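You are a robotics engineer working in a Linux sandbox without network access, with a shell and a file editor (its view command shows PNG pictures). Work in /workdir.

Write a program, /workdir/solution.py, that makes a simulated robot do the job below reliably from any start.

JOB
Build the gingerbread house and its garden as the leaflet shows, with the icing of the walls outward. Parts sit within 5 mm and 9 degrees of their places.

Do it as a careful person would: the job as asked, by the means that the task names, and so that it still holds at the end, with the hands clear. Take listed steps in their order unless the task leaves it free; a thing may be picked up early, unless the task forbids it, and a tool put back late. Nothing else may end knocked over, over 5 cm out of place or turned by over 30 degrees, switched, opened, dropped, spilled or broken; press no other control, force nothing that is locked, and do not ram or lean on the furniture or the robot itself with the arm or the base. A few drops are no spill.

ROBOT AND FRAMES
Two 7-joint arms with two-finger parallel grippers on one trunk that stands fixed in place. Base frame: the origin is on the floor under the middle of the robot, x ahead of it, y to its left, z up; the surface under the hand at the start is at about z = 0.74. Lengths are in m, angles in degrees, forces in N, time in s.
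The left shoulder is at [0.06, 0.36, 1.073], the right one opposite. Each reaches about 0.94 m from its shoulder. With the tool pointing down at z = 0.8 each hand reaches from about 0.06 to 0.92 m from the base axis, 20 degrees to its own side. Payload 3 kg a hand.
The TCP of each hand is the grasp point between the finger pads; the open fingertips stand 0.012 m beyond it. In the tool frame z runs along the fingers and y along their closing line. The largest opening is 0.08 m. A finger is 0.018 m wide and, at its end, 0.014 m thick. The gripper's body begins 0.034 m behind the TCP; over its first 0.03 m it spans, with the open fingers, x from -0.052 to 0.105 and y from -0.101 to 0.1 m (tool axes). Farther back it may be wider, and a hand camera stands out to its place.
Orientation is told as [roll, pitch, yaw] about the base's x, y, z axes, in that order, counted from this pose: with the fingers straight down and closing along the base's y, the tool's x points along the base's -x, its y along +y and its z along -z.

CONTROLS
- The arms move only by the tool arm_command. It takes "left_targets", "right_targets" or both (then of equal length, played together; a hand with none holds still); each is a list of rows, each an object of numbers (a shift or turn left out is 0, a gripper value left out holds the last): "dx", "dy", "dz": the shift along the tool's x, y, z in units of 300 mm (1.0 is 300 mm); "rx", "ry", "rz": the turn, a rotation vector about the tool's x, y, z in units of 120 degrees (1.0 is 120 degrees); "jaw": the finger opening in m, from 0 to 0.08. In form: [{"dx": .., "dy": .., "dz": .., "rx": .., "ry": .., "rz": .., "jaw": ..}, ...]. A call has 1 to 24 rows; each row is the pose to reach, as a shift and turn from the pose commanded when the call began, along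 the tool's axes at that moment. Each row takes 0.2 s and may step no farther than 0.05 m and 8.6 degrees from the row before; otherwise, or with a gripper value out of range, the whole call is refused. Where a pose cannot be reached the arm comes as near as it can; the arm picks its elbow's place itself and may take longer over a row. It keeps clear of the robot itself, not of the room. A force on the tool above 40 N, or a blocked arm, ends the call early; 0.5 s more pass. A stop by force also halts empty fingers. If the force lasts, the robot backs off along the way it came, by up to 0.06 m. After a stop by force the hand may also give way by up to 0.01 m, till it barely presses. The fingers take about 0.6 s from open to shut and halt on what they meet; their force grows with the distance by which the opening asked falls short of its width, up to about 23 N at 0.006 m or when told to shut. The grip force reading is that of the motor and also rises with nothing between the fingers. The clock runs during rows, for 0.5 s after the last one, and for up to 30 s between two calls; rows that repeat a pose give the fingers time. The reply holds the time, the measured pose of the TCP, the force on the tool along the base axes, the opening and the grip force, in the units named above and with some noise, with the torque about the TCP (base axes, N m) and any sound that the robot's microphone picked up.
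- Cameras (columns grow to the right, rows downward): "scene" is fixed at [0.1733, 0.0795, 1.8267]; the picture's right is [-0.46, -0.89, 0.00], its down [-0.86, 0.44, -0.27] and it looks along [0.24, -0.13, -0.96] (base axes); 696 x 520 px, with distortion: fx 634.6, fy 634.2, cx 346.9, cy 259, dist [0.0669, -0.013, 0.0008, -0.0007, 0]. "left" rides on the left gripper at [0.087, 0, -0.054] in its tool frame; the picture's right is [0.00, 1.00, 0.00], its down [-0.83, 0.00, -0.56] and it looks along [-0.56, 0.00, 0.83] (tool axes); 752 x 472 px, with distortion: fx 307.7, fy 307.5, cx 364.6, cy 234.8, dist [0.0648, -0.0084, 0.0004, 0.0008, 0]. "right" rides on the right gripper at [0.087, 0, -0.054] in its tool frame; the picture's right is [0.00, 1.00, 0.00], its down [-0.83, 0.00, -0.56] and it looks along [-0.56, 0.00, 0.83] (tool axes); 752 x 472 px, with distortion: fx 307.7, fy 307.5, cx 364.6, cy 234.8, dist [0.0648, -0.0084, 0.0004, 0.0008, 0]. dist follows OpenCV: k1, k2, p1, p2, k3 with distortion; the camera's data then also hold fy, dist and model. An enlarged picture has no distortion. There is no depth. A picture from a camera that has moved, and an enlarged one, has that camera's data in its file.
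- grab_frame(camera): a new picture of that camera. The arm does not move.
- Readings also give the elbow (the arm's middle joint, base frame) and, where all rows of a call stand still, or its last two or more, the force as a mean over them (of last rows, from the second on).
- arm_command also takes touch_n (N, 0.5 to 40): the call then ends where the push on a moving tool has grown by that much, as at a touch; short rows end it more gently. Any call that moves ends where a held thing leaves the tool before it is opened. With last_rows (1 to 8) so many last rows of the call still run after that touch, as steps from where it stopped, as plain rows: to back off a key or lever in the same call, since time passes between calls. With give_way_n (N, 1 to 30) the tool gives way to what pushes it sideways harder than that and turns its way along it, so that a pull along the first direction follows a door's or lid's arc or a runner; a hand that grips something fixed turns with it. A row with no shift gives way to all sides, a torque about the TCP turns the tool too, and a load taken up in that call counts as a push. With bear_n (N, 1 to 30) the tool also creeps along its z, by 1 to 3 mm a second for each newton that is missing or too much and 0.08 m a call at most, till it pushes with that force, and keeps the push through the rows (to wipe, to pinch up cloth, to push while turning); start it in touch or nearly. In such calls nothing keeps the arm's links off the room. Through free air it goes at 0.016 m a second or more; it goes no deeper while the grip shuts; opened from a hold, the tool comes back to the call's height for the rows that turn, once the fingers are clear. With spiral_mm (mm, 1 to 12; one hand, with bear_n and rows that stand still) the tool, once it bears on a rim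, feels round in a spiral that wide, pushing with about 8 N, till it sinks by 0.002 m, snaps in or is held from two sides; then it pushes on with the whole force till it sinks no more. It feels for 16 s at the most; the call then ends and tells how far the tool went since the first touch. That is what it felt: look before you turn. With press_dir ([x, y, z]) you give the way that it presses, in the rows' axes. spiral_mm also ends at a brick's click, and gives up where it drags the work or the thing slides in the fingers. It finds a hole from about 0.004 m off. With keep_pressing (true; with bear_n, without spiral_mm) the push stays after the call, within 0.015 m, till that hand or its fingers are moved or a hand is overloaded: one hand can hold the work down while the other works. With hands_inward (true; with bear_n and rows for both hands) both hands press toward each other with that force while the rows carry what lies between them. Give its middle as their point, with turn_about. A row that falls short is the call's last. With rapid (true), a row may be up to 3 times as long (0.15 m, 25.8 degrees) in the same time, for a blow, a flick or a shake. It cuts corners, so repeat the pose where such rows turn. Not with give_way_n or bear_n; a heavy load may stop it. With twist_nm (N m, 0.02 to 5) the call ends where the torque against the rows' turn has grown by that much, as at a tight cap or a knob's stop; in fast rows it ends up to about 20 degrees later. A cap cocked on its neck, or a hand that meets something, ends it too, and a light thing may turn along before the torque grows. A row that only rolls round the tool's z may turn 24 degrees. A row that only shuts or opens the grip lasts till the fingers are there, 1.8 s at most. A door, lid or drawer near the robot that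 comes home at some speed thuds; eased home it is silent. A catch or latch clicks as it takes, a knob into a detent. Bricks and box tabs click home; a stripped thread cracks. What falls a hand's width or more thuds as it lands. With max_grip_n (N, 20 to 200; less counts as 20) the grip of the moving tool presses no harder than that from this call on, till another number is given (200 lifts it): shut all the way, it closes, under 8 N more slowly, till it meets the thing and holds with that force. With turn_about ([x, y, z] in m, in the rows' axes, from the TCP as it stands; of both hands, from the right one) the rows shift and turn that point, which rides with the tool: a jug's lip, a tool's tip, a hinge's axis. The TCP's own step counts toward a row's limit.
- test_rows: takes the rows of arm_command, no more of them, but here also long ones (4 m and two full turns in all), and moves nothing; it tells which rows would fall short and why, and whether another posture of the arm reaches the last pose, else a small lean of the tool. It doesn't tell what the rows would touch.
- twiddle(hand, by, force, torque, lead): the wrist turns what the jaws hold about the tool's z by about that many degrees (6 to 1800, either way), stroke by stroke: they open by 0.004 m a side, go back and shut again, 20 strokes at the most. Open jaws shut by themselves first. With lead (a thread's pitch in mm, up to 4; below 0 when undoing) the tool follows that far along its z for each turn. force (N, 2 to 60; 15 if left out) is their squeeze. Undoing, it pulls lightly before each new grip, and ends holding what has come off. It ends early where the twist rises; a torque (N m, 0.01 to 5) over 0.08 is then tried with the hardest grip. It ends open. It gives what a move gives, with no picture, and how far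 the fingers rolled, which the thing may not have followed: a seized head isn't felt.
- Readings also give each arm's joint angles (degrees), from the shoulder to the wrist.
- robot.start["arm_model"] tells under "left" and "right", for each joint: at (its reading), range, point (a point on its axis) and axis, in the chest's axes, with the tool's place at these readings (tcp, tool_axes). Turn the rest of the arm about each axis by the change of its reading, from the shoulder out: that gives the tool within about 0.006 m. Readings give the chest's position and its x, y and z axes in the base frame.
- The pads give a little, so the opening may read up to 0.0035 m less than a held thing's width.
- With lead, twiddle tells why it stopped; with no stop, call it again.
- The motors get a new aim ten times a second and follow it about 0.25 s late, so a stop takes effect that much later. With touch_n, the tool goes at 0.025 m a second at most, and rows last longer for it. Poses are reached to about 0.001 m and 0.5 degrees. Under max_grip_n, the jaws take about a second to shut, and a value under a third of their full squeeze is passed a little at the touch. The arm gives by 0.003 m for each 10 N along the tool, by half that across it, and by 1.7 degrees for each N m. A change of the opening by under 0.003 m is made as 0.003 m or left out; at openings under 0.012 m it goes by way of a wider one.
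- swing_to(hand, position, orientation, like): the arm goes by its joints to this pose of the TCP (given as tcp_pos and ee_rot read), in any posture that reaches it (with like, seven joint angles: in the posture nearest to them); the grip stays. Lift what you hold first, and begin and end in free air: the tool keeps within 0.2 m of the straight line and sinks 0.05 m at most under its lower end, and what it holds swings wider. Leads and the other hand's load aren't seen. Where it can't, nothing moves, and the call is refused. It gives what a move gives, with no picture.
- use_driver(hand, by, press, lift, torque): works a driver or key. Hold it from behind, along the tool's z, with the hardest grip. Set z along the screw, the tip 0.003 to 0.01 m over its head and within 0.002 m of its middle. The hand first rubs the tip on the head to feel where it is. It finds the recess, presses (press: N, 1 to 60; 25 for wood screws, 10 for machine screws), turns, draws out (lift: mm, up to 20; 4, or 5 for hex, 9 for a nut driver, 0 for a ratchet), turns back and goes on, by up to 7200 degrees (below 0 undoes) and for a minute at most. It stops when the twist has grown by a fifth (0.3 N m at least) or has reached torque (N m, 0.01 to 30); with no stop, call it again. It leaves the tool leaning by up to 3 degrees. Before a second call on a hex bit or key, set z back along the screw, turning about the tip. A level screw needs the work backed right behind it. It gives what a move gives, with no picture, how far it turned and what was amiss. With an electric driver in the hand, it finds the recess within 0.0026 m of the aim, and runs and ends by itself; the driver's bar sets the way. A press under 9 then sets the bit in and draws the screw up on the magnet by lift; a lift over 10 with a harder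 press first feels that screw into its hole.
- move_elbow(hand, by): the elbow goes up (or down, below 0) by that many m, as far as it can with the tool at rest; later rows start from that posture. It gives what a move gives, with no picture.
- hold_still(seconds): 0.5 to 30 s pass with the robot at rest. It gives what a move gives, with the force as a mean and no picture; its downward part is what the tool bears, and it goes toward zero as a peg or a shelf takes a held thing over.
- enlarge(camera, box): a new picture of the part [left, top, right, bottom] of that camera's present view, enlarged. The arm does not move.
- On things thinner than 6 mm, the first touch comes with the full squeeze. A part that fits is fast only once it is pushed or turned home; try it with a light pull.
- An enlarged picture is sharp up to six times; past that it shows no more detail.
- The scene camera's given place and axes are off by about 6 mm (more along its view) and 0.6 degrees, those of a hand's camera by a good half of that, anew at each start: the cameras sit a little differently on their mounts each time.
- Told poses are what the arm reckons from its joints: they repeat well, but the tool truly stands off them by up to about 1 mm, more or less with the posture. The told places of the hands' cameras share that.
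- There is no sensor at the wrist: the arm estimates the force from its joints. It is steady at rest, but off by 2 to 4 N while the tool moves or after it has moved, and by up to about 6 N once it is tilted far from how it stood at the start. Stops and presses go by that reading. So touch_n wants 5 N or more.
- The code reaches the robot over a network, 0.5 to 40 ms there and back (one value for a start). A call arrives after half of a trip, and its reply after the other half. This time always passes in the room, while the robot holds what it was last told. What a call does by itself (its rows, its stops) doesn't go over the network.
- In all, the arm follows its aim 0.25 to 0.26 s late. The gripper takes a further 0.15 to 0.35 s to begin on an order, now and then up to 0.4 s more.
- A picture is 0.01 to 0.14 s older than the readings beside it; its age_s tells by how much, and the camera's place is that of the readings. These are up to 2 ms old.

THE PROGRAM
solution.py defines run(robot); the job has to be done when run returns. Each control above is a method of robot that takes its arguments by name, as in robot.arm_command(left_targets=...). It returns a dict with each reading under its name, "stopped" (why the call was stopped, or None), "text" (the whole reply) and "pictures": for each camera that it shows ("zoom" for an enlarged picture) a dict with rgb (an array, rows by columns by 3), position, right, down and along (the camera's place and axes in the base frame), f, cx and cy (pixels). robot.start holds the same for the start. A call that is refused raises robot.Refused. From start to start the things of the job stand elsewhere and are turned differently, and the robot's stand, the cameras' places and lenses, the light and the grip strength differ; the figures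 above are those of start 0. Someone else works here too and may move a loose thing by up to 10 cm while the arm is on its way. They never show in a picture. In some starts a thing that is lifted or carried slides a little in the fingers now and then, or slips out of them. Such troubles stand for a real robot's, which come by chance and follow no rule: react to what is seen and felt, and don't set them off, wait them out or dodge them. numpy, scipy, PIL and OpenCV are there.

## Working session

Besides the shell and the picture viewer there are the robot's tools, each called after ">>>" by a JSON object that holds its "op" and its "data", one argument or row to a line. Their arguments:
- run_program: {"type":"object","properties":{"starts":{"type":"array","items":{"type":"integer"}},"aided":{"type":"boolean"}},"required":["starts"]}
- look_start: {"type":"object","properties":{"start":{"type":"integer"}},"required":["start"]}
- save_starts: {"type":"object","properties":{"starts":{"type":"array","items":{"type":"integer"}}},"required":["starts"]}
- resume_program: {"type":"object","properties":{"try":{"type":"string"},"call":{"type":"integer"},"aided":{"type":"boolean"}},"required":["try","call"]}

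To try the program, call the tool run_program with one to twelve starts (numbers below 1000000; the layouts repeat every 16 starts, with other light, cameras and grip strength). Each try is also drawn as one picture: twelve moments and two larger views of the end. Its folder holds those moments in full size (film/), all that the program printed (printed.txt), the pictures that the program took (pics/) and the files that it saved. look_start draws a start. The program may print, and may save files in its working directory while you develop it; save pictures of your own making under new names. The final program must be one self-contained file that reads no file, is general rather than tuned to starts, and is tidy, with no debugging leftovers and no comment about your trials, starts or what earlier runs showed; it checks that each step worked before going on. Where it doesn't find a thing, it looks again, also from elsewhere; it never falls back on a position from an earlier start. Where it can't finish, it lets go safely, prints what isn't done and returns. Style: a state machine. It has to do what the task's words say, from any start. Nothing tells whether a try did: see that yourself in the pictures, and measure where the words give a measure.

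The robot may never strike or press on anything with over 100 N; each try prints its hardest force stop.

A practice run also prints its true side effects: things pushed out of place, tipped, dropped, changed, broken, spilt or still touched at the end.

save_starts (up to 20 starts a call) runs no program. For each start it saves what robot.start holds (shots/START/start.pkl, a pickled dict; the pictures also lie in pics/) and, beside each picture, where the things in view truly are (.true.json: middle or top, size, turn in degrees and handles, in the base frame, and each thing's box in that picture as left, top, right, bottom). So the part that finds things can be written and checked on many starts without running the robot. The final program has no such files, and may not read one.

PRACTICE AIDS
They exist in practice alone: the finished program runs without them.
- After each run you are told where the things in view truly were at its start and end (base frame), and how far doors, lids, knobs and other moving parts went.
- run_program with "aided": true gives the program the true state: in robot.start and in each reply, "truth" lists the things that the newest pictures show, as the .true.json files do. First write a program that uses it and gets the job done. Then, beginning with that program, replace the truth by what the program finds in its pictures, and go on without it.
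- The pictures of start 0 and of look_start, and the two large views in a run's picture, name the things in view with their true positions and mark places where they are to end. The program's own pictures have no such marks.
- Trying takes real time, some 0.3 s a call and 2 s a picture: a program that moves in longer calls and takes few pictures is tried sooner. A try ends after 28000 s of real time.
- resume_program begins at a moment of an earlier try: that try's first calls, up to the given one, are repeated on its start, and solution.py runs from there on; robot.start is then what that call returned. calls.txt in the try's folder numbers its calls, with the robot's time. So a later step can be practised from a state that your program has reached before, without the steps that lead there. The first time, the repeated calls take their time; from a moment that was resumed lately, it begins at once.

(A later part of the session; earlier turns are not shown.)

```bash
cd /workdir; cat dev/src/10_geometry.py dev/src/20_shapes.py dev/src/30_vision.py
```

```text
"""Builds the gingerbread house and its garden.

The job is a state machine (class Job): survey the table, then for each part of the leaflet
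find it, plan a grip, pick it, carry it, seat it and verify it.  Things are found by fitting
their shapes to the pictures of the hand cameras, which are calibrated on the holes of the base.

Lengths are in mm and angles in degrees; a pose is a 4x4 matrix in the robot's base frame.
"""
import itertools
from collections import namedtuple
from enum import Enum
from functools import cached_property

import cv2
import numpy as np
from scipy import ndimage
from scipy.optimize import least_squares
from scipy.spatial import ConvexHull
from scipy.spatial.transform import Rotation


# ------------------------------------------------------------------------------------- geometry

def frame(place=(0, 0, 0), rx=0.0, ry=0.0, rz=0.0):
    """The pose at a place, turned about x, y and z in that order."""
    pose = np.eye(4)
    pose[:3, :3] = Rotation.from_euler("xyz", [rx, ry, rz], degrees=True).as_matrix()
    pose[:3, 3] = place
    return pose


def twist(vector):
    """The pose (or poses) of a shift and a rotation vector."""
    vector = np.asarray(vector, float)
    pose = np.zeros(vector.shape[:-1] + (4, 4))
    pose[..., :3, :3] = Rotation.from_rotvec(vector[..., 3:], degrees=True).as_matrix()
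    pose[..., :3, 3] = vector[..., :3]
    pose[..., 3, 3] = 1
    return pose


def offset(origin, pose):
    """The shift and the rotation vector that lead from origin to pose, in the axes of origin."""
    step = inverse(origin) @ pose
    return np.r_[step[:3, 3], Rotation.from_matrix(step[:3, :3]).as_rotvec(degrees=True)]


def inverse(pose):
    return np.linalg.inv(pose)


def moved(pose, points):
    """The points, given in the frame of a pose (or of several), in the frame outside it."""
    points = np.asarray(points, float)
    if pose.ndim == 2:
        return points @ pose[:3, :3].T + pose[:3, 3]
    return points @ pose[:, :3, :3].transpose(0, 2, 1) + pose[:, None, :3, 3]


def shifted(pose, shift):
    pose = pose.copy()
    pose[..., :3, 3] += shift
    return pose


def raised(pose, height):
    return shifted(pose, (0, 0, height))


def norm(vectors):
    return np.linalg.norm(vectors, axis=-1)


def unit(vectors):
    return vectors / (norm(vectors)[..., None] + 1e-12)


def angle(a, b):
    return np.degrees(np.arccos(np.clip((unit(np.asarray(a, float)) * unit(np.asarray(b, float))).sum(-1), -1, 1)))


def heading(vector):
    return np.degrees(np.arctan2(vector[1], vector[0]))


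def ramp(value, zero, one):
    return np.clip((value - zero) / (one - zero), 0, 1)


UP = np.array([0.0, 0.0, 1.0])
DOWN = frame(ry=180)
HALF_TURN = frame(rz=180)


# --------------------------------------------------------------------------------------- shapes

GINGER, WOOD, RED, GREEN, YELLOW, WHITE, DARK = (1 << bit for bit in range(7))
STRIPED = RED | WHITE

Rim = namedtuple("Rim", "point tangent outward faces colour")


class Shape:
    """A solid made of convex pieces, each a cloud of corners with a colour, and of dark holes in its top.

    It looks the same after each of spins equal turns about its z.
    """

    def __init__(self, pieces, holes=(), spins=1, spacing=2.5, rim_above=-np.inf):
        self.pieces = [np.asarray(corners, float) for corners, _ in pieces]
        self.colours = np.array([colour for _, colour in pieces])
        self.corners = np.vstack(self.pieces)
        self.centre = (self.corners.min(0) + self.corners.max(0)) / 2
        self.radius = norm(self.corners - self.centre).max()
        self.holes = holes
        self.spins = np.array([frame(rz=360 * k / spins) for k in range(spins)])
        self.hulls = [ConvexHull(corners) for corners in self.pieces]
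        self.planes = [np.unique(hull.equations.round(5), axis=0) for hull in self.hulls]
        samples = [sample for hull, colour in zip(self.hulls, self.colours)
                   for sample in self._edges(hull, colour, spacing) if sample[0][2] > rim_above]
        samples += [sample for hole in holes for sample in self._hole(hole)]
        self.rim = Rim(*(np.array(column) for column in zip(*samples)))
        self.core, self.core_colour = self._core()

    @staticmethod
    def _edges(hull, colour, spacing):
        for face, (corners, neighbours) in enumerate(zip(hull.simplices, hull.neighbors)):
            for opposite, other in enumerate(neighbours):
                normals = hull.equations[[face, other], :3]
                if other > face and normals[0] @ normals[1] < 0.9999:
                    a, b = hull.points[np.delete(corners, opposite)]
                    for point in along(a, b, spacing):
                        yield point, unit(b - a), normals.sum(0), normals, colour

    @staticmethod
    def _hole(outline):
        for a, b in zip(outline, np.roll(outline, -1, 0)):
            outward = np.cross(unit(b - a), UP)
            for point in along(a, b, 3.0):
                yield point, unit(b - a), outward, (UP - 1.5 * outward, -UP), DARK

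    def _core(self):
        """Points spread through the solid, with their colours."""
        random = np.random.default_rng(0)
        share = np.array([hull.area for hull in self.hulls])
        points, colours = [], []
        for corners, planes, colour, count in zip(self.pieces, self.planes, self.colours, 80 * share / share.sum()):
            cloud = random.uniform(corners.min(0), corners.max(0), (2000, 3))
            cloud = cloud[(cloud @ planes[:, :3].T + planes[:, 3]).max(1) < -1.0]
            gap = norm(cloud - cloud.mean(0))
            for _ in range(max(int(count), 6)):
                points.append(cloud[np.argmax(gap)])
                colours.append(colour)
                gap = np.minimum(gap, norm(cloud - points[-1]))
        return np.array(points), np.array(colours)

    def squashed(self, axis, ratio):
        """The shape as it is when pressed to a share of its width along an axis."""
        return Shape([(corners + (ratio - 1) * np.outer((corners - self.centre) @ axis, axis), colour)
                      for corners, colour in zip(self.pieces, self.colours)], spins=len(self.spins))

    @cached_property
    def skin(self):
        """The corners, and points along the edges and over the faces."""
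        faces = [along(start, end, 5.0) for hull in self.hulls for a, b, c in hull.points[hull.simplices]
                 for start, end in zip(np.linspace(a, b, 24), np.linspace(a, c, 24))]
        return np.vstack([thinned(self.corners, 2.0), thinned(self.rim.point, 3.5), thinned(np.vstack(faces), 8.0)])


class Body:
    """A shape at a pose."""

    def __init__(self, shape, pose=None):
        self.shape, self.pose = shape, pose

    @property
    def centre(self):
        return moved(self.pose, self.shape.centre)


def difference(shape, pose, other):
    """How far the shape's middle is shifted between two poses, and the least angle by which it is turned."""
    shift = norm(moved(pose, shape.centre) - moved(other, shape.centre))
    if len(shape.spins) > 2:
        turn = angle(pose[:3, 2], other[:3, 2])
        return shift, min(turn, 180 - turn) if shape is STICK else turn
    return shift, min(norm(offset(pose @ spin, other)[3:]) for spin in shape.spins)


def along(a, b, spacing):
    count = max(1, int(round(norm(b - a) / spacing)))
    return a + (np.arange(count)[:, None] + 0.5) / count * (b - a)


def thinned(points, spacing):
    return points[np.unique(np.round(points / spacing), axis=0, return_index=True)[1]]


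def box(xs, ys, zs):
    return np.array(list(itertools.product(xs, ys, zs)), float)


def turned(profile, sides=20):
    """The corners of a solid of revolution about z, from (radius, height) pairs."""
    turns = np.arange(sides) * 2 * np.pi / sides
    return np.array([(r * np.cos(a), r * np.sin(a), z) for r, z in profile for a in turns])


def rod(a, b, radius):
    axis = unit(np.subtract(b, a))
    side = unit(np.cross(axis, (0.0, 1.0, 0.0)))
    ring = turned([(radius, 0)], 12) @ np.array([side, np.cross(axis, side), axis])
    return np.vstack([ring + a, ring + b])


def slab(half_x, half_y, radius, bottom, top=0.0):
    ring = turned([(radius, bottom), (radius, top)], 16) @ frame(rz=11.25)[:3, :3]
    return ring + np.sign(ring) * (half_x - radius, half_y - radius, 0)


def biscuit(middles, sides=(), tab=None):
    """A plate in the xz plane, from the right halves of its middle pieces and from its pieces on the right."""
    outlines = [[(sign * x, z) for x, z in half for sign in (1, -1)] for half in middles]
    outlines += [[(sign * x, z) for x, z in side] for side in sides for sign in (1, -1)]
    pieces = [[(x, y, z) for x, z in outline for y in (-4, 4)] for outline in outlines]
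    if tab:
        pieces.append(np.vstack([box((-tab, tab), (-4, 4), (0, -11)), box((3 - tab, tab - 3), (-1.5, 1.5), (-14,))]))
    return Shape([(corners, GINGER) for corners in pieces], spins=2)


def slot(x, y, half_x, half_y):
    return np.array([(x + i * half_x, y + j * half_y, -1.3) for i, j in ((1, 1), (-1, 1), (-1, -1), (1, -1))])


def bore(x, y, radius):
    return turned([(radius, -1.3)], 16 if radius > 4 else 10) + (x, y, 0)


def cane():
    bend = [(12 - 12 * np.cos(a), 0, 46 + 12 * np.sin(a)) for a in np.linspace(0, np.pi, 7)]
    spine = np.array([(0, 0, -14)] + bend + [(24, 0, 39.5)], float)
    return Shape([(rod(a - unit(b - a) * (a[2] > 0), b, 4.9), STRIPED) for a, b in zip(spine, spine[1:])])


GABLE = biscuit([[(46, 0), (46, 63.3), (2.2, 94)]],
                [[(46, 38), (58.5, 45.5), (56, 56.3), (46, 63.3)],
                 [(58.5, 45.5), (66.5, 57.5), (61, 61.5), (56, 56.3)]], tab=30)
WALL = biscuit([[(41, 0), (41, 60)]], tab=24)
FENCE = biscuit([[(38, 0), (38, 24)]], [[(x - 9.5, 24), (x + 9.5, 24), (x, 32)] for x in (9.5, 28.5)], tab=22)
LOWER_TREE = biscuit([[(31, 0), (31, 2), (17, 22)], [(25.5, 22), (20, 31)]],
                     [[(4.6, 31), (20, 31), (12, 44), (4.6, 44)], [(4.6, 44), (19.5, 44), (7.3, 64), (4.6, 64)]], tab=14)
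UPPER_TREE = biscuit([[(20, 31), (12, 44)], [(19.5, 44), (0.3, 76)]],
                     [[(4.6, 0), (31, 0), (31, 2), (17, 22), (4.6, 22)], [(4.6, 22), (25.5, 22), (20, 31), (4.6, 31)]])
ROOF = Shape([(turned([(10, 7), (10, 19.5), (8, 22)]), RED), (box((-33, 33), (-62, 62), (0, 7)), GINGER)],
             spins=2)
STICK = Shape([(turned([(7, -60), (7, 60)]), STRIPED)], spins=24)
CANE = cane()
LOLLIPOP = Shape([(moved(frame(rx=90), turned([(13, -5), (15, -3), (15, 3), (13, 5)], 28)), YELLOW),
                  (turned([(1.2, -58), (2.2, -56.8), (2.2, -14)], 10), WHITE)], spins=2)
GUMDROP_PROFILE = [(8.5, 0), (9, 1), (8.6, 14), (7.8, 17.5), (6.2, 20)]
RED_GUMDROP = Shape([(turned(GUMDROP_PROFILE), RED)], spins=24)
GREEN_GUMDROP = Shape([(turned(GUMDROP_PROFILE), GREEN)], spins=24)

WALL_FACE = box(np.arange(-34, 35, 1.5), (-4.1,), np.arange(6, 55, 1.5))

BASE_HOLES = ([slot(0, y, 30.5, 4.25) for y in (-16, 76)] + [bore(-116, -38, 2.8)]
              + [hole for side in (-1, 1) for hole in (
                  slot(42 * side, 30, 4.25, 24.5), slot(108 * side, 44, 14.5, 4.25), slot(98 * side, -90, 22.5, 4.25),
                  bore(21 * side, -52, 9.7), bore(21 * side, -90, 9.7), bore(62 * side, -52, 5.1))])
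BASE_HEIGHT, TRAY_HEIGHT = 20.0, 18.0
BASE = Shape([(slab(146.8, 106.8, 15, -BASE_HEIGHT), WHITE), (slab(150, 110, 15, -BASE_HEIGHT, -15), WHITE)],
             BASE_HOLES, spacing=8, rim_above=-0.1)
RACK = Shape([(slab(110, 145, 8, -TRAY_HEIGHT), WOOD)], spacing=6)
BOARD = Shape([(slab(110, 145, 8, -TRAY_HEIGHT), WOOD)]
              + [(box((x - 4, x + 4), (y - 2.5, y + 2.5), (0, 8)), 0) for x in (-45, 45) for y in (-27.5, -8.5)],
              spacing=6)
LEAFLET = Shape([([(x, y, z) for x in (-230, 230) for y, z in ((0, 0), (120, 275), (150, 275), (260, 0))], WHITE)],
                spacing=50)
NEIGHBOURS = Shape([(box((-700, -160), (-250, 400), (-TRAY_HEIGHT, 60)), 0)], spacing=200)

FINGER = Shape([(box((-9, 9), (0, 14.5), (-7, 12)), DARK),
                (np.vstack([box((-9, 9), (2, 15), (-7,)), box((-10.5, 10.5), (2, 26), (-25, -34))]), WHITE)])
PALM = Shape([(np.vstack([box((-19, 19), (-101, 101), (-34,)), box((-31, 31), (-101, 101), (-100, -110))]), WHITE),
              (box((-52, -20), (-16, 16), (-46, -82)), DARK),
              ([(x, y, -h) for x, h in ((76, 62), (97, 49), (111, 69), (91, 83)) for y in (-14, 14)], DARK),
              ([(x, y, -h) for x, h in ((25, 88), (25, 102), (80, 66), (90, 80)) for y in (-10, 10)], DARK),
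              (turned([(46, -105), (46, -160)], 12), WHITE)], spacing=4)


# --------------------------------------------------------------------------------------- vision

def likeness(rgb, white=None):
    """How much each pixel looks like each of the seven colours, from 0 to 1.

    Unless it is told how bright white is, white is judged against the rest of its row.
    """
    hue, sat, val = np.moveaxis(cv2.cvtColor(rgb / np.float32(255), cv2.COLOR_RGB2HSV), -1, 0)
    dull = 0.33 if white else np.clip(0.75 * sat.max(-1, keepdims=True), 0.33, 0.45)
    white = white or np.maximum(rgb.min(-1).max(-1, keepdims=True), 110)
    hue = (hue + 60) % 360 - 60
    lit = ramp(val, 0.04, 0.1)
    pale = rgb.min(-1) / white
    past_red = ramp(hue - np.minimum(5 + 14 * val, 12), -2.5, 2.5)
    past_ginger = ramp(hue - 15 * sat - 12 * val, 7.5, 13)
    past_wood = ramp(hue + 30 * sat, 56, 62) * ramp(hue + 15 * sat, 42, 47)
    past_yellow = ramp(hue, 65, 85)
    return np.stack([past_red * (1 - past_ginger) * ramp(sat, 0.3, 0.5) * lit,
                     past_ginger * (1 - past_wood) * ramp(sat, 0.2, 0.32) * ramp(val, 0.08, 0.2),
                     (1 - past_red) * ramp(hue, -25, -15) * ramp(sat, 0.22, 0.42) * ramp(val, 0.08, 0.18),
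                     past_yellow * ramp(hue, 185, 165) * ramp(sat, 0.15, 0.3) * lit,
                     past_wood * (1 - past_yellow) * ramp(sat, 0.25, 0.4) * ramp(val, 0.09, 0.17),
                     ramp(pale, 0.42, 0.68) * ramp(sat, dull, dull - 0.13),
                     ramp(pale, 0.62, 0.36)], -1).astype(np.float32)


def channels(colour):
    """The seven flags of a colour, or of each of several."""
    return (np.asarray(colour)[..., None] >> np.arange(7) & 1).astype(np.float32)


def in_glare(colour, behind):
    """The colours with that of wood added to ginger, which looks like it in glare, unless wood lies behind."""
    return colour | WOOD * ((colour == GINGER) & (behind != WOOD))


def cast(origin, rays, bodies):
    """For each ray: how far it gets, which of the bodies it meets (-1 for none) and the colour there."""
    reach, which, colour = np.full(len(rays), np.inf), np.full(len(rays), -1), np.zeros(len(rays), int)
    for index, body in enumerate(bodies):
        near = np.flatnonzero(norm(np.cross(rays, body.centre - origin)) < body.shape.radius)
        if not near.size:
            continue
        start, ways = moved(inverse(body.pose), origin), rays[near] @ body.pose[:3, :3]
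        for planes, paint in zip(body.shape.planes, body.shape.colours):
            enter, leave = crossing(planes, start, ways)
            hit = (enter < leave) & (enter > 10) & (enter < reach[near])
            reach[near[hit]], which[near[hit]], colour[near[hit]] = enter[hit], index, paint
    return reach, which, colour


def crossing(planes, starts, ways):
    """Where lines enter and leave a convex piece."""
    slope = ways @ planes[:, :3].T + 1e-9
    reach = -(starts @ planes[:, :3].T + planes[:, 3]) / slope
    return np.where(slope < 0, reach, -np.inf).max(-1), np.where(slope > 0, reach, np.inf).min(-1)


Edges = namedtuple("Edges", "point seen normal pixel expected")


class Camera:
    """A camera at a pose, with the lens told in one of its pictures and the hands that may stand in its view."""

    def __init__(self, picture, pose, hands):
        self.pose, self.hands = pose, hands
        self.focus = np.array([picture["f"], picture.get("fy", picture["f"])])
        self.middle = np.array([picture["cx"], picture["cy"]]) - 0.5
        self.lens = np.array(picture.get("dist", np.zeros(5)))[:4]
        self.size = np.array(picture["rgb"].shape[1::-1])

    @property
    def origin(self):
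        return self.pose[:3, 3]

    def project(self, points):
        """The pixels of points, and whether they lie in the picture."""
        local = moved(inverse(self.pose), points).astype(np.float32)
        depth = np.maximum(local[..., 2], 1)
        x, y = np.clip(local[..., 0] / depth, -1.6, 1.6), np.clip(local[..., 1] / depth, -1.6, 1.6)
        k1, k2, p1, p2 = self.lens.astype(np.float32)
        rr = x * x + y * y
        swell = 1 + rr * (k1 + k2 * rr)
        u = (x * swell + 2 * p1 * x * y + p2 * (rr + 2 * x * x)) * self.focus[0] + self.middle[0]
        v = (y * swell + 2 * p2 * x * y + p1 * (rr + 2 * y * y)) * self.focus[1] + self.middle[1]
        inside = (u > 0) & (v > 0) & (u < self.size[0] - 1) & (v < self.size[1] - 1) & (local[..., 2] > 10)
        return np.stack([u, v], -1).astype(np.float32), inside

    def sees(self, points, scene, margin=2.0):
        """Whether each point lies in the picture with nothing before it."""
        reach = cast(self.origin, unit(points - self.origin), scene + self.hands)[0]
        return self.project(points)[1] & (reach > norm(points - self.origin) - margin)

    def outline(self, body, scene):
        """The samples of the body's rim that stand out against what lies behind them."""
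        rim, turn = body.shape.rim, body.pose[:3, :3]
        facing = np.einsum("sfk,sk->sf", rim.faces, moved(inverse(body.pose), self.origin) - rim.point) > 0
        index = np.flatnonzero(facing[:, 0] != facing[:, 1])
        points, tangents = moved(body.pose, rim.point[index]), rim.tangent[index] @ turn.T
        normals = unit(np.cross(tangents, points - self.origin))
        normals *= np.sign((normals * (rim.outward[index] @ turn.T)).sum(1))[:, None]
        depth = norm(points - self.origin)
        aside = np.maximum(0.8, 1.5 * depth / self.focus[0])[:, None] * normals
        reach, which, behind = (values.reshape(2, -1) for values in cast(
            self.origin, unit(np.vstack([points - aside, points + aside]) - self.origin), [body] + scene + self.hands))
        colour = rim.colour[index] & ~behind[1]
        good = ((which[0] == 0) & (reach[1] > depth - 4) & (colour > 0) & self.project(points)[1]
                & (np.abs((tangents * unit(points - self.origin)).sum(1)) < 0.94))
        weight = np.where(colour == rim.colour[index], 1, 0.5)
        return index[good], points[good], tangents[good], normals[good], in_glare(colour, behind[1])[good], weight[good]

    def information(self, body, scene, point):
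        """What a picture would tell about the body's shift and turn at a point, as the inverse of a covariance."""
        index, points, _, normals, _, weight = self.outline(body, scene)
        slopes = np.c_[normals, np.radians(np.cross(points - point, normals))]
        return slopes.T * weight @ slopes * min(0.3, 20 / max(len(index), 1)) / 0.5 ** 2


class View(Camera):
    """A camera with its picture."""

    def __init__(self, picture, pose, hands, gain):
        super().__init__(picture, pose, hands)
        self.rgb = cv2.GaussianBlur(picture["rgb"].astype(np.float32), (0, 0), 0.6) * np.float32(gain)
        self.maps = {}

    def sample(self, image, points):
        """The image at a two-dimensional array of points, and whether each lies in it."""
        pixels, inside = self.project(points)
        return cv2.remap(image, pixels, None, cv2.INTER_LINEAR), inside

    def tint(self, points):
        """The colour cast at points that should be white."""
        rgb, inside = self.sample(self.rgb, points[None])
        white = np.median(rgb[inside], 0)
        return white / white.mean()

    def cover(self, bodies, colour=-1):
        """The pixels that the bodies, or their pieces of one colour, take up."""
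        mask = np.zeros(self.rgb.shape[:2], np.uint8)
        for body in bodies:
            for corners in itertools.compress(body.shape.pieces, body.shape.colours & colour):
                pixels, inside = self.project(moved(body.pose, np.linspace(corners, corners.mean(0), 3).reshape(-1, 3)))
                if inside.any():
                    cv2.fillConvexPoly(mask, cv2.convexHull(np.int32(pixels + 0.5)), 1)
        return cv2.dilate(mask, np.ones((5, 5))) > 0

    def map(self, colour):
        """A picture of 1 where the colour is, -1 where it is not and 0 where the robot hides the view."""
        if colour not in self.maps:
            ours = np.minimum(likeness(self.rgb, 200.0) @ channels(colour), 1)
            self.maps[colour] = np.float32((2 * ours - 1) * ~self.cover(self.hands))
        return self.maps[colour]

    def edges(self, body, scene, reach):
        """Looks across the body's outline, as far as reach, for the steps where its colour ends."""
        index, points, tangents, normals, colour, weight = self.outline(body, scene)
        if len(index) < 4:
            return None
        pixel = np.median(norm(points - self.origin)) / self.focus[0]
        step = max(0.7 * pixel, reach / 12)
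        across = np.arange(-int(reach / step) - 6, int(reach / step) + 7) * step
        rgb, inside = self.sample(self.rgb, points[:, None] + across[:, None] * normals[:, None])
        ours = np.minimum((likeness(rgb) * channels(colour)[:, None]).sum(-1), 1)
        ours = ndimage.grey_closing(ours, size=(1, int(3 / step) | 1))
        drop = ndimage.correlate1d(ours, np.array([1, 1, 1, 0, -1, -1, -1]) / 3)[:, 5:-5]
        rows = np.arange(len(index))[:, None]
        best = np.argmax(drop * (1 - 0.35 * (across[5:-5] / (reach + step)) ** 2), 1)[:, None]
        window = rgb[rows, best + np.arange(11)]
        change = unit(window[:, 1:4].mean(1) - window[:, 7:10].mean(1))
        slope = np.einsum("stk,sk->st", window[:, :-2] - window[:, 2:], change)
        peak = 2 + np.argmax(slope[:, 2:7], 1)[:, None]
        before, at, after = slope[rows, peak + (-1, 0, 1)].T
        fine = np.clip(0.5 * (before - after) / np.minimum(before - 2 * at + after, -1e-3), -1, 1)
        shift = across[(best + peak + 1)[:, 0]] + fine * step
        found = (drop[rows, best][:, 0] > 0.3) & inside[rows, best + 5][:, 0]
        seen = (points + shift[:, None] * normals)[found]
        return Edges(body.shape.rim.point[index[found]], seen, unit(np.cross(tangents[found], seen - self.origin)),
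                     pixel, weight.sum())

    def fill(self, body, scene):
        """The share of the body's visible area that has its colour, and the share of the body that is visible.

        In glare, yellow looks like wood too.
        """
        points = moved(body.pose, body.shape.core)
        rays = unit(points - self.origin)
        _, which, colour = cast(self.origin, rays, [body] + scene + self.hands)
        colour = in_glare(colour, cast(self.origin, rays, [other for other in scene if other.shape.colours[0] == WOOD])[2])
        rgb, inside = self.sample(self.rgb, points[None])
        shown = inside[0] & (which == 0)
        ours = np.minimum((likeness(rgb, 170.0)[0] * channels(colour | WOOD * (colour == YELLOW))).sum(-1), 1)
        return ours[shown].sum() / max(shown.sum(), 1), shown.mean()

    def icing(self, wall, scene):
        """Evidence that the -y face of a wall is the iced one; below zero where it is seen to be plain."""
        points = moved(wall.pose, WALL_FACE)
        squarely = ramp(angle(self.origin - wall.centre, -wall.pose[:3, 1]), 78, 60)
        blue = self.sample(self.rgb, points[None])[0][0, self.sees(points, scene), 2]
        return squarely * (blue.size and ((blue > 1.8 * np.median(blue) + 6).sum() - 0.025 * blue.size))


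Fit = namedtuple("Fit", "pose quality last support covariance")
FREE = (10, 10, 10, 20, 20, 20)
SLIDING = (10, 10, 0.01, 0.02, 0.02, 5)


def fit(body, views, scene, spread=FREE, reaches=(5, 3, 2, 1.5), axes=None):
    """Moves the body's outline onto the edges in the views.

    spread is how far it may shift along and turn about the given axes (else its own).  The result's quality,
    from 0 to 1, tells how well all views agree with it, and last the same for the last view alone.
    """
    axes = shifted(body.pose, body.centre - body.pose[:3, 3]) if axes is None else axes
    start, count = inverse(axes) @ body.pose, len(views)
    prior = np.r_[spread, np.repeat([0.7] * (count - 1) + [0.15], 3)] ** -2.0
    state, information = np.zeros(6 + 3 * count), np.diag(prior)

    def as_seen(k):
        return Body(body.shape, axes @ shifted(twist(state[:6]), state[6 + 3 * k:9 + 3 * k]) @ start)

    def misses(k, edges):
        points = moved(as_seen(k).pose, edges.point)
        return points, ((points - edges.seen) * edges.normal).sum(1)

    found = {}
    for reach in reaches:
        found = {k: edges for k, view in enumerate(views) if (edges := view.edges(as_seen(k), scene, reach))}
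        for tolerance in np.array([0.6, 0.35, 0.2, 0.2]) * reach:
            information, pull = np.diag(prior), -prior * state
            for k, edges in found.items():
                points, miss = misses(k, edges)
                normals = edges.normal @ axes[:3, :3]
                slopes = np.zeros((len(miss), len(state)))
                slopes[:, :3] = slopes[:, 6 + 3 * k:9 + 3 * k] = normals
                slopes[:, 3:6] = np.radians(np.cross(moved(inverse(axes), points) - state[:3], normals))
                weight = 1 / (1 + (miss / max(tolerance, 0.6 * edges.pixel)) ** 2) ** 1.5
                weight *= min(1, 60 / edges.expected) / (0.15 + 0.4 * edges.pixel) ** 2
                information += slopes.T * weight @ slopes
                pull -= slopes.T * weight @ miss
            state += np.linalg.solve(information, pull)
    scores = np.zeros((count, 3))
    for k, edges in found.items():
        support = ramp(np.abs(misses(k, edges)[1]) / (0.3 + 0.7 * edges.pixel), 2, 1).sum()
        fill, shown = views[k].fill(as_seen(k), scene)
        scores[k] = *np.multiply((min(support / edges.expected, 1), support), ramp(fill, 0.1, 0.75)), shown
    quality = scores[:, 0] @ scores[:, 2] / max(scores[:, 2].sum(), 0.25)
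    return Fit(axes @ twist(state[:6]) @ start, quality, scores[-1, 0], scores[:, 1].sum(), inverse(information)[:6, :6])


def fit_either(body, views, scene, tight, loose, margin, axes=None):
    """The fit within the tight spread, unless one within the loose spread is better by the margin."""
    near = fit(body, views, scene, tight, (2.5, 1.5), axes)
    far = fit(body, views, scene, loose, (8, 5, 3, 2, 1.5), axes)
    return far if far.quality > near.quality + margin else near


def plan_view(views, colour, xs, ys, z):
    """What the views show of a colour on a level, as an array over (y, x) from -1 to 1; 0 where none sees it."""
    points = np.stack(np.broadcast_arrays(xs[None, :], ys[:, None], z), -1)
    values = np.array([view.sample(view.map(colour), points)[0] for view in views])
    return np.float32(values.sum(0) / np.maximum((values != 0).sum(0), 1))


def match_template(views, colour, z, template, area, step, yaws, count=1):
    """The best places and turns, as (score, pose), of a template on a level: a function of x and y to weights."""
    xs, ys = np.arange(*area[0], step), np.arange(*area[1], step)
    top = plan_view(views, colour, xs, ys, z)
    x, y = np.meshgrid(*[np.arange(-int(230 / step), int(230 / step) + 1) * step] * 2)
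    best, turn = np.full(top.shape, -1, np.float32), np.zeros(top.shape)
    for yaw in yaws:
        cos, sin = np.cos(np.radians(yaw)), np.sin(np.radians(yaw))
        weights = np.float32(template(cos * x + sin * y, cos * y - sin * x))
        score = cv2.filter2D(top, -1, weights / np.abs(weights).sum(), borderType=cv2.BORDER_CONSTANT)
        turn[score > best] = yaw
        best = np.maximum(best, score)
    peaks = []
    for _ in range(count):
        row, column = np.unravel_index(np.argmax(best), best.shape)
        peaks.append((best[row, column], frame((xs[column], ys[row], z), rz=turn[row, column])))
        best[np.hypot(xs - xs[column], ys[:, None] - ys[row]) < 200] = -1
    return peaks


def slab_template(shape):
    """Weights for the top of a slab: for its face, against a band round it and against its holes."""
    def weights(x, y):
        beyond = np.maximum(np.abs(x) - shape.corners[:, 0].max(), np.abs(y) - shape.corners[:, 1].max())
        result = np.select([beyond < -20, beyond < 0, beyond < 16], [0.25, 1.0, -1.0])
        for hole in shape.holes:
            (x0, y0, _), (x1, y1, _) = hole.min(0), hole.max(0)
            result[(x > x0) & (x < x1) & (y > y0) & (y < y1)] = -4
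        return result
    return weights


def leaflet_template(x, y):
    """Weights for the foot of a leaflet that leans toward +y."""
    return np.select([(np.abs(x) < 205) & (y > 0) & (y < 30), (np.abs(x) < 228) & (y > -22) & (y < 8)], [1.0, -1.0])


def calibrate(shots, base):
    """The errors of the cameras' mounts, the offsets of the arms and the pose of the base.

    Each shot is (arm number, pose of the camera as told, fit of the base in its picture).
    """
    jitter = np.diag([0.35, 0.35, 0.35, 0.06, 0.06, 0.06]) ** 2
    whiten = [np.linalg.cholesky(np.linalg.inv(2 * found.covariance + jitter)).T for _, _, found in shots]
    spread = np.array([4, 4, 5, 0.6, 0.6, 0.6] * 2 + [1.0] * 6 + [50, 50, 1.0, 20])

    def unpack(x):
        return twist(x[:12].reshape(2, 6)), x[12:18].reshape(2, 3), base @ frame(x[18:21], rz=x[21])

    def errors(x):
        mounts, shifts, pose = unpack(x)
        misses = [weight @ offset(found.pose, told @ inverse(shifted(told @ mounts[arm], shifts[arm])) @ pose)
                  for (arm, told, found), weight in zip(shots, whiten)]
        return np.concatenate(misses + [x / spread])

    return unpack(least_squares(errors, np.zeros(22), loss="soft_l1", f_scale=2.0).x)
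```

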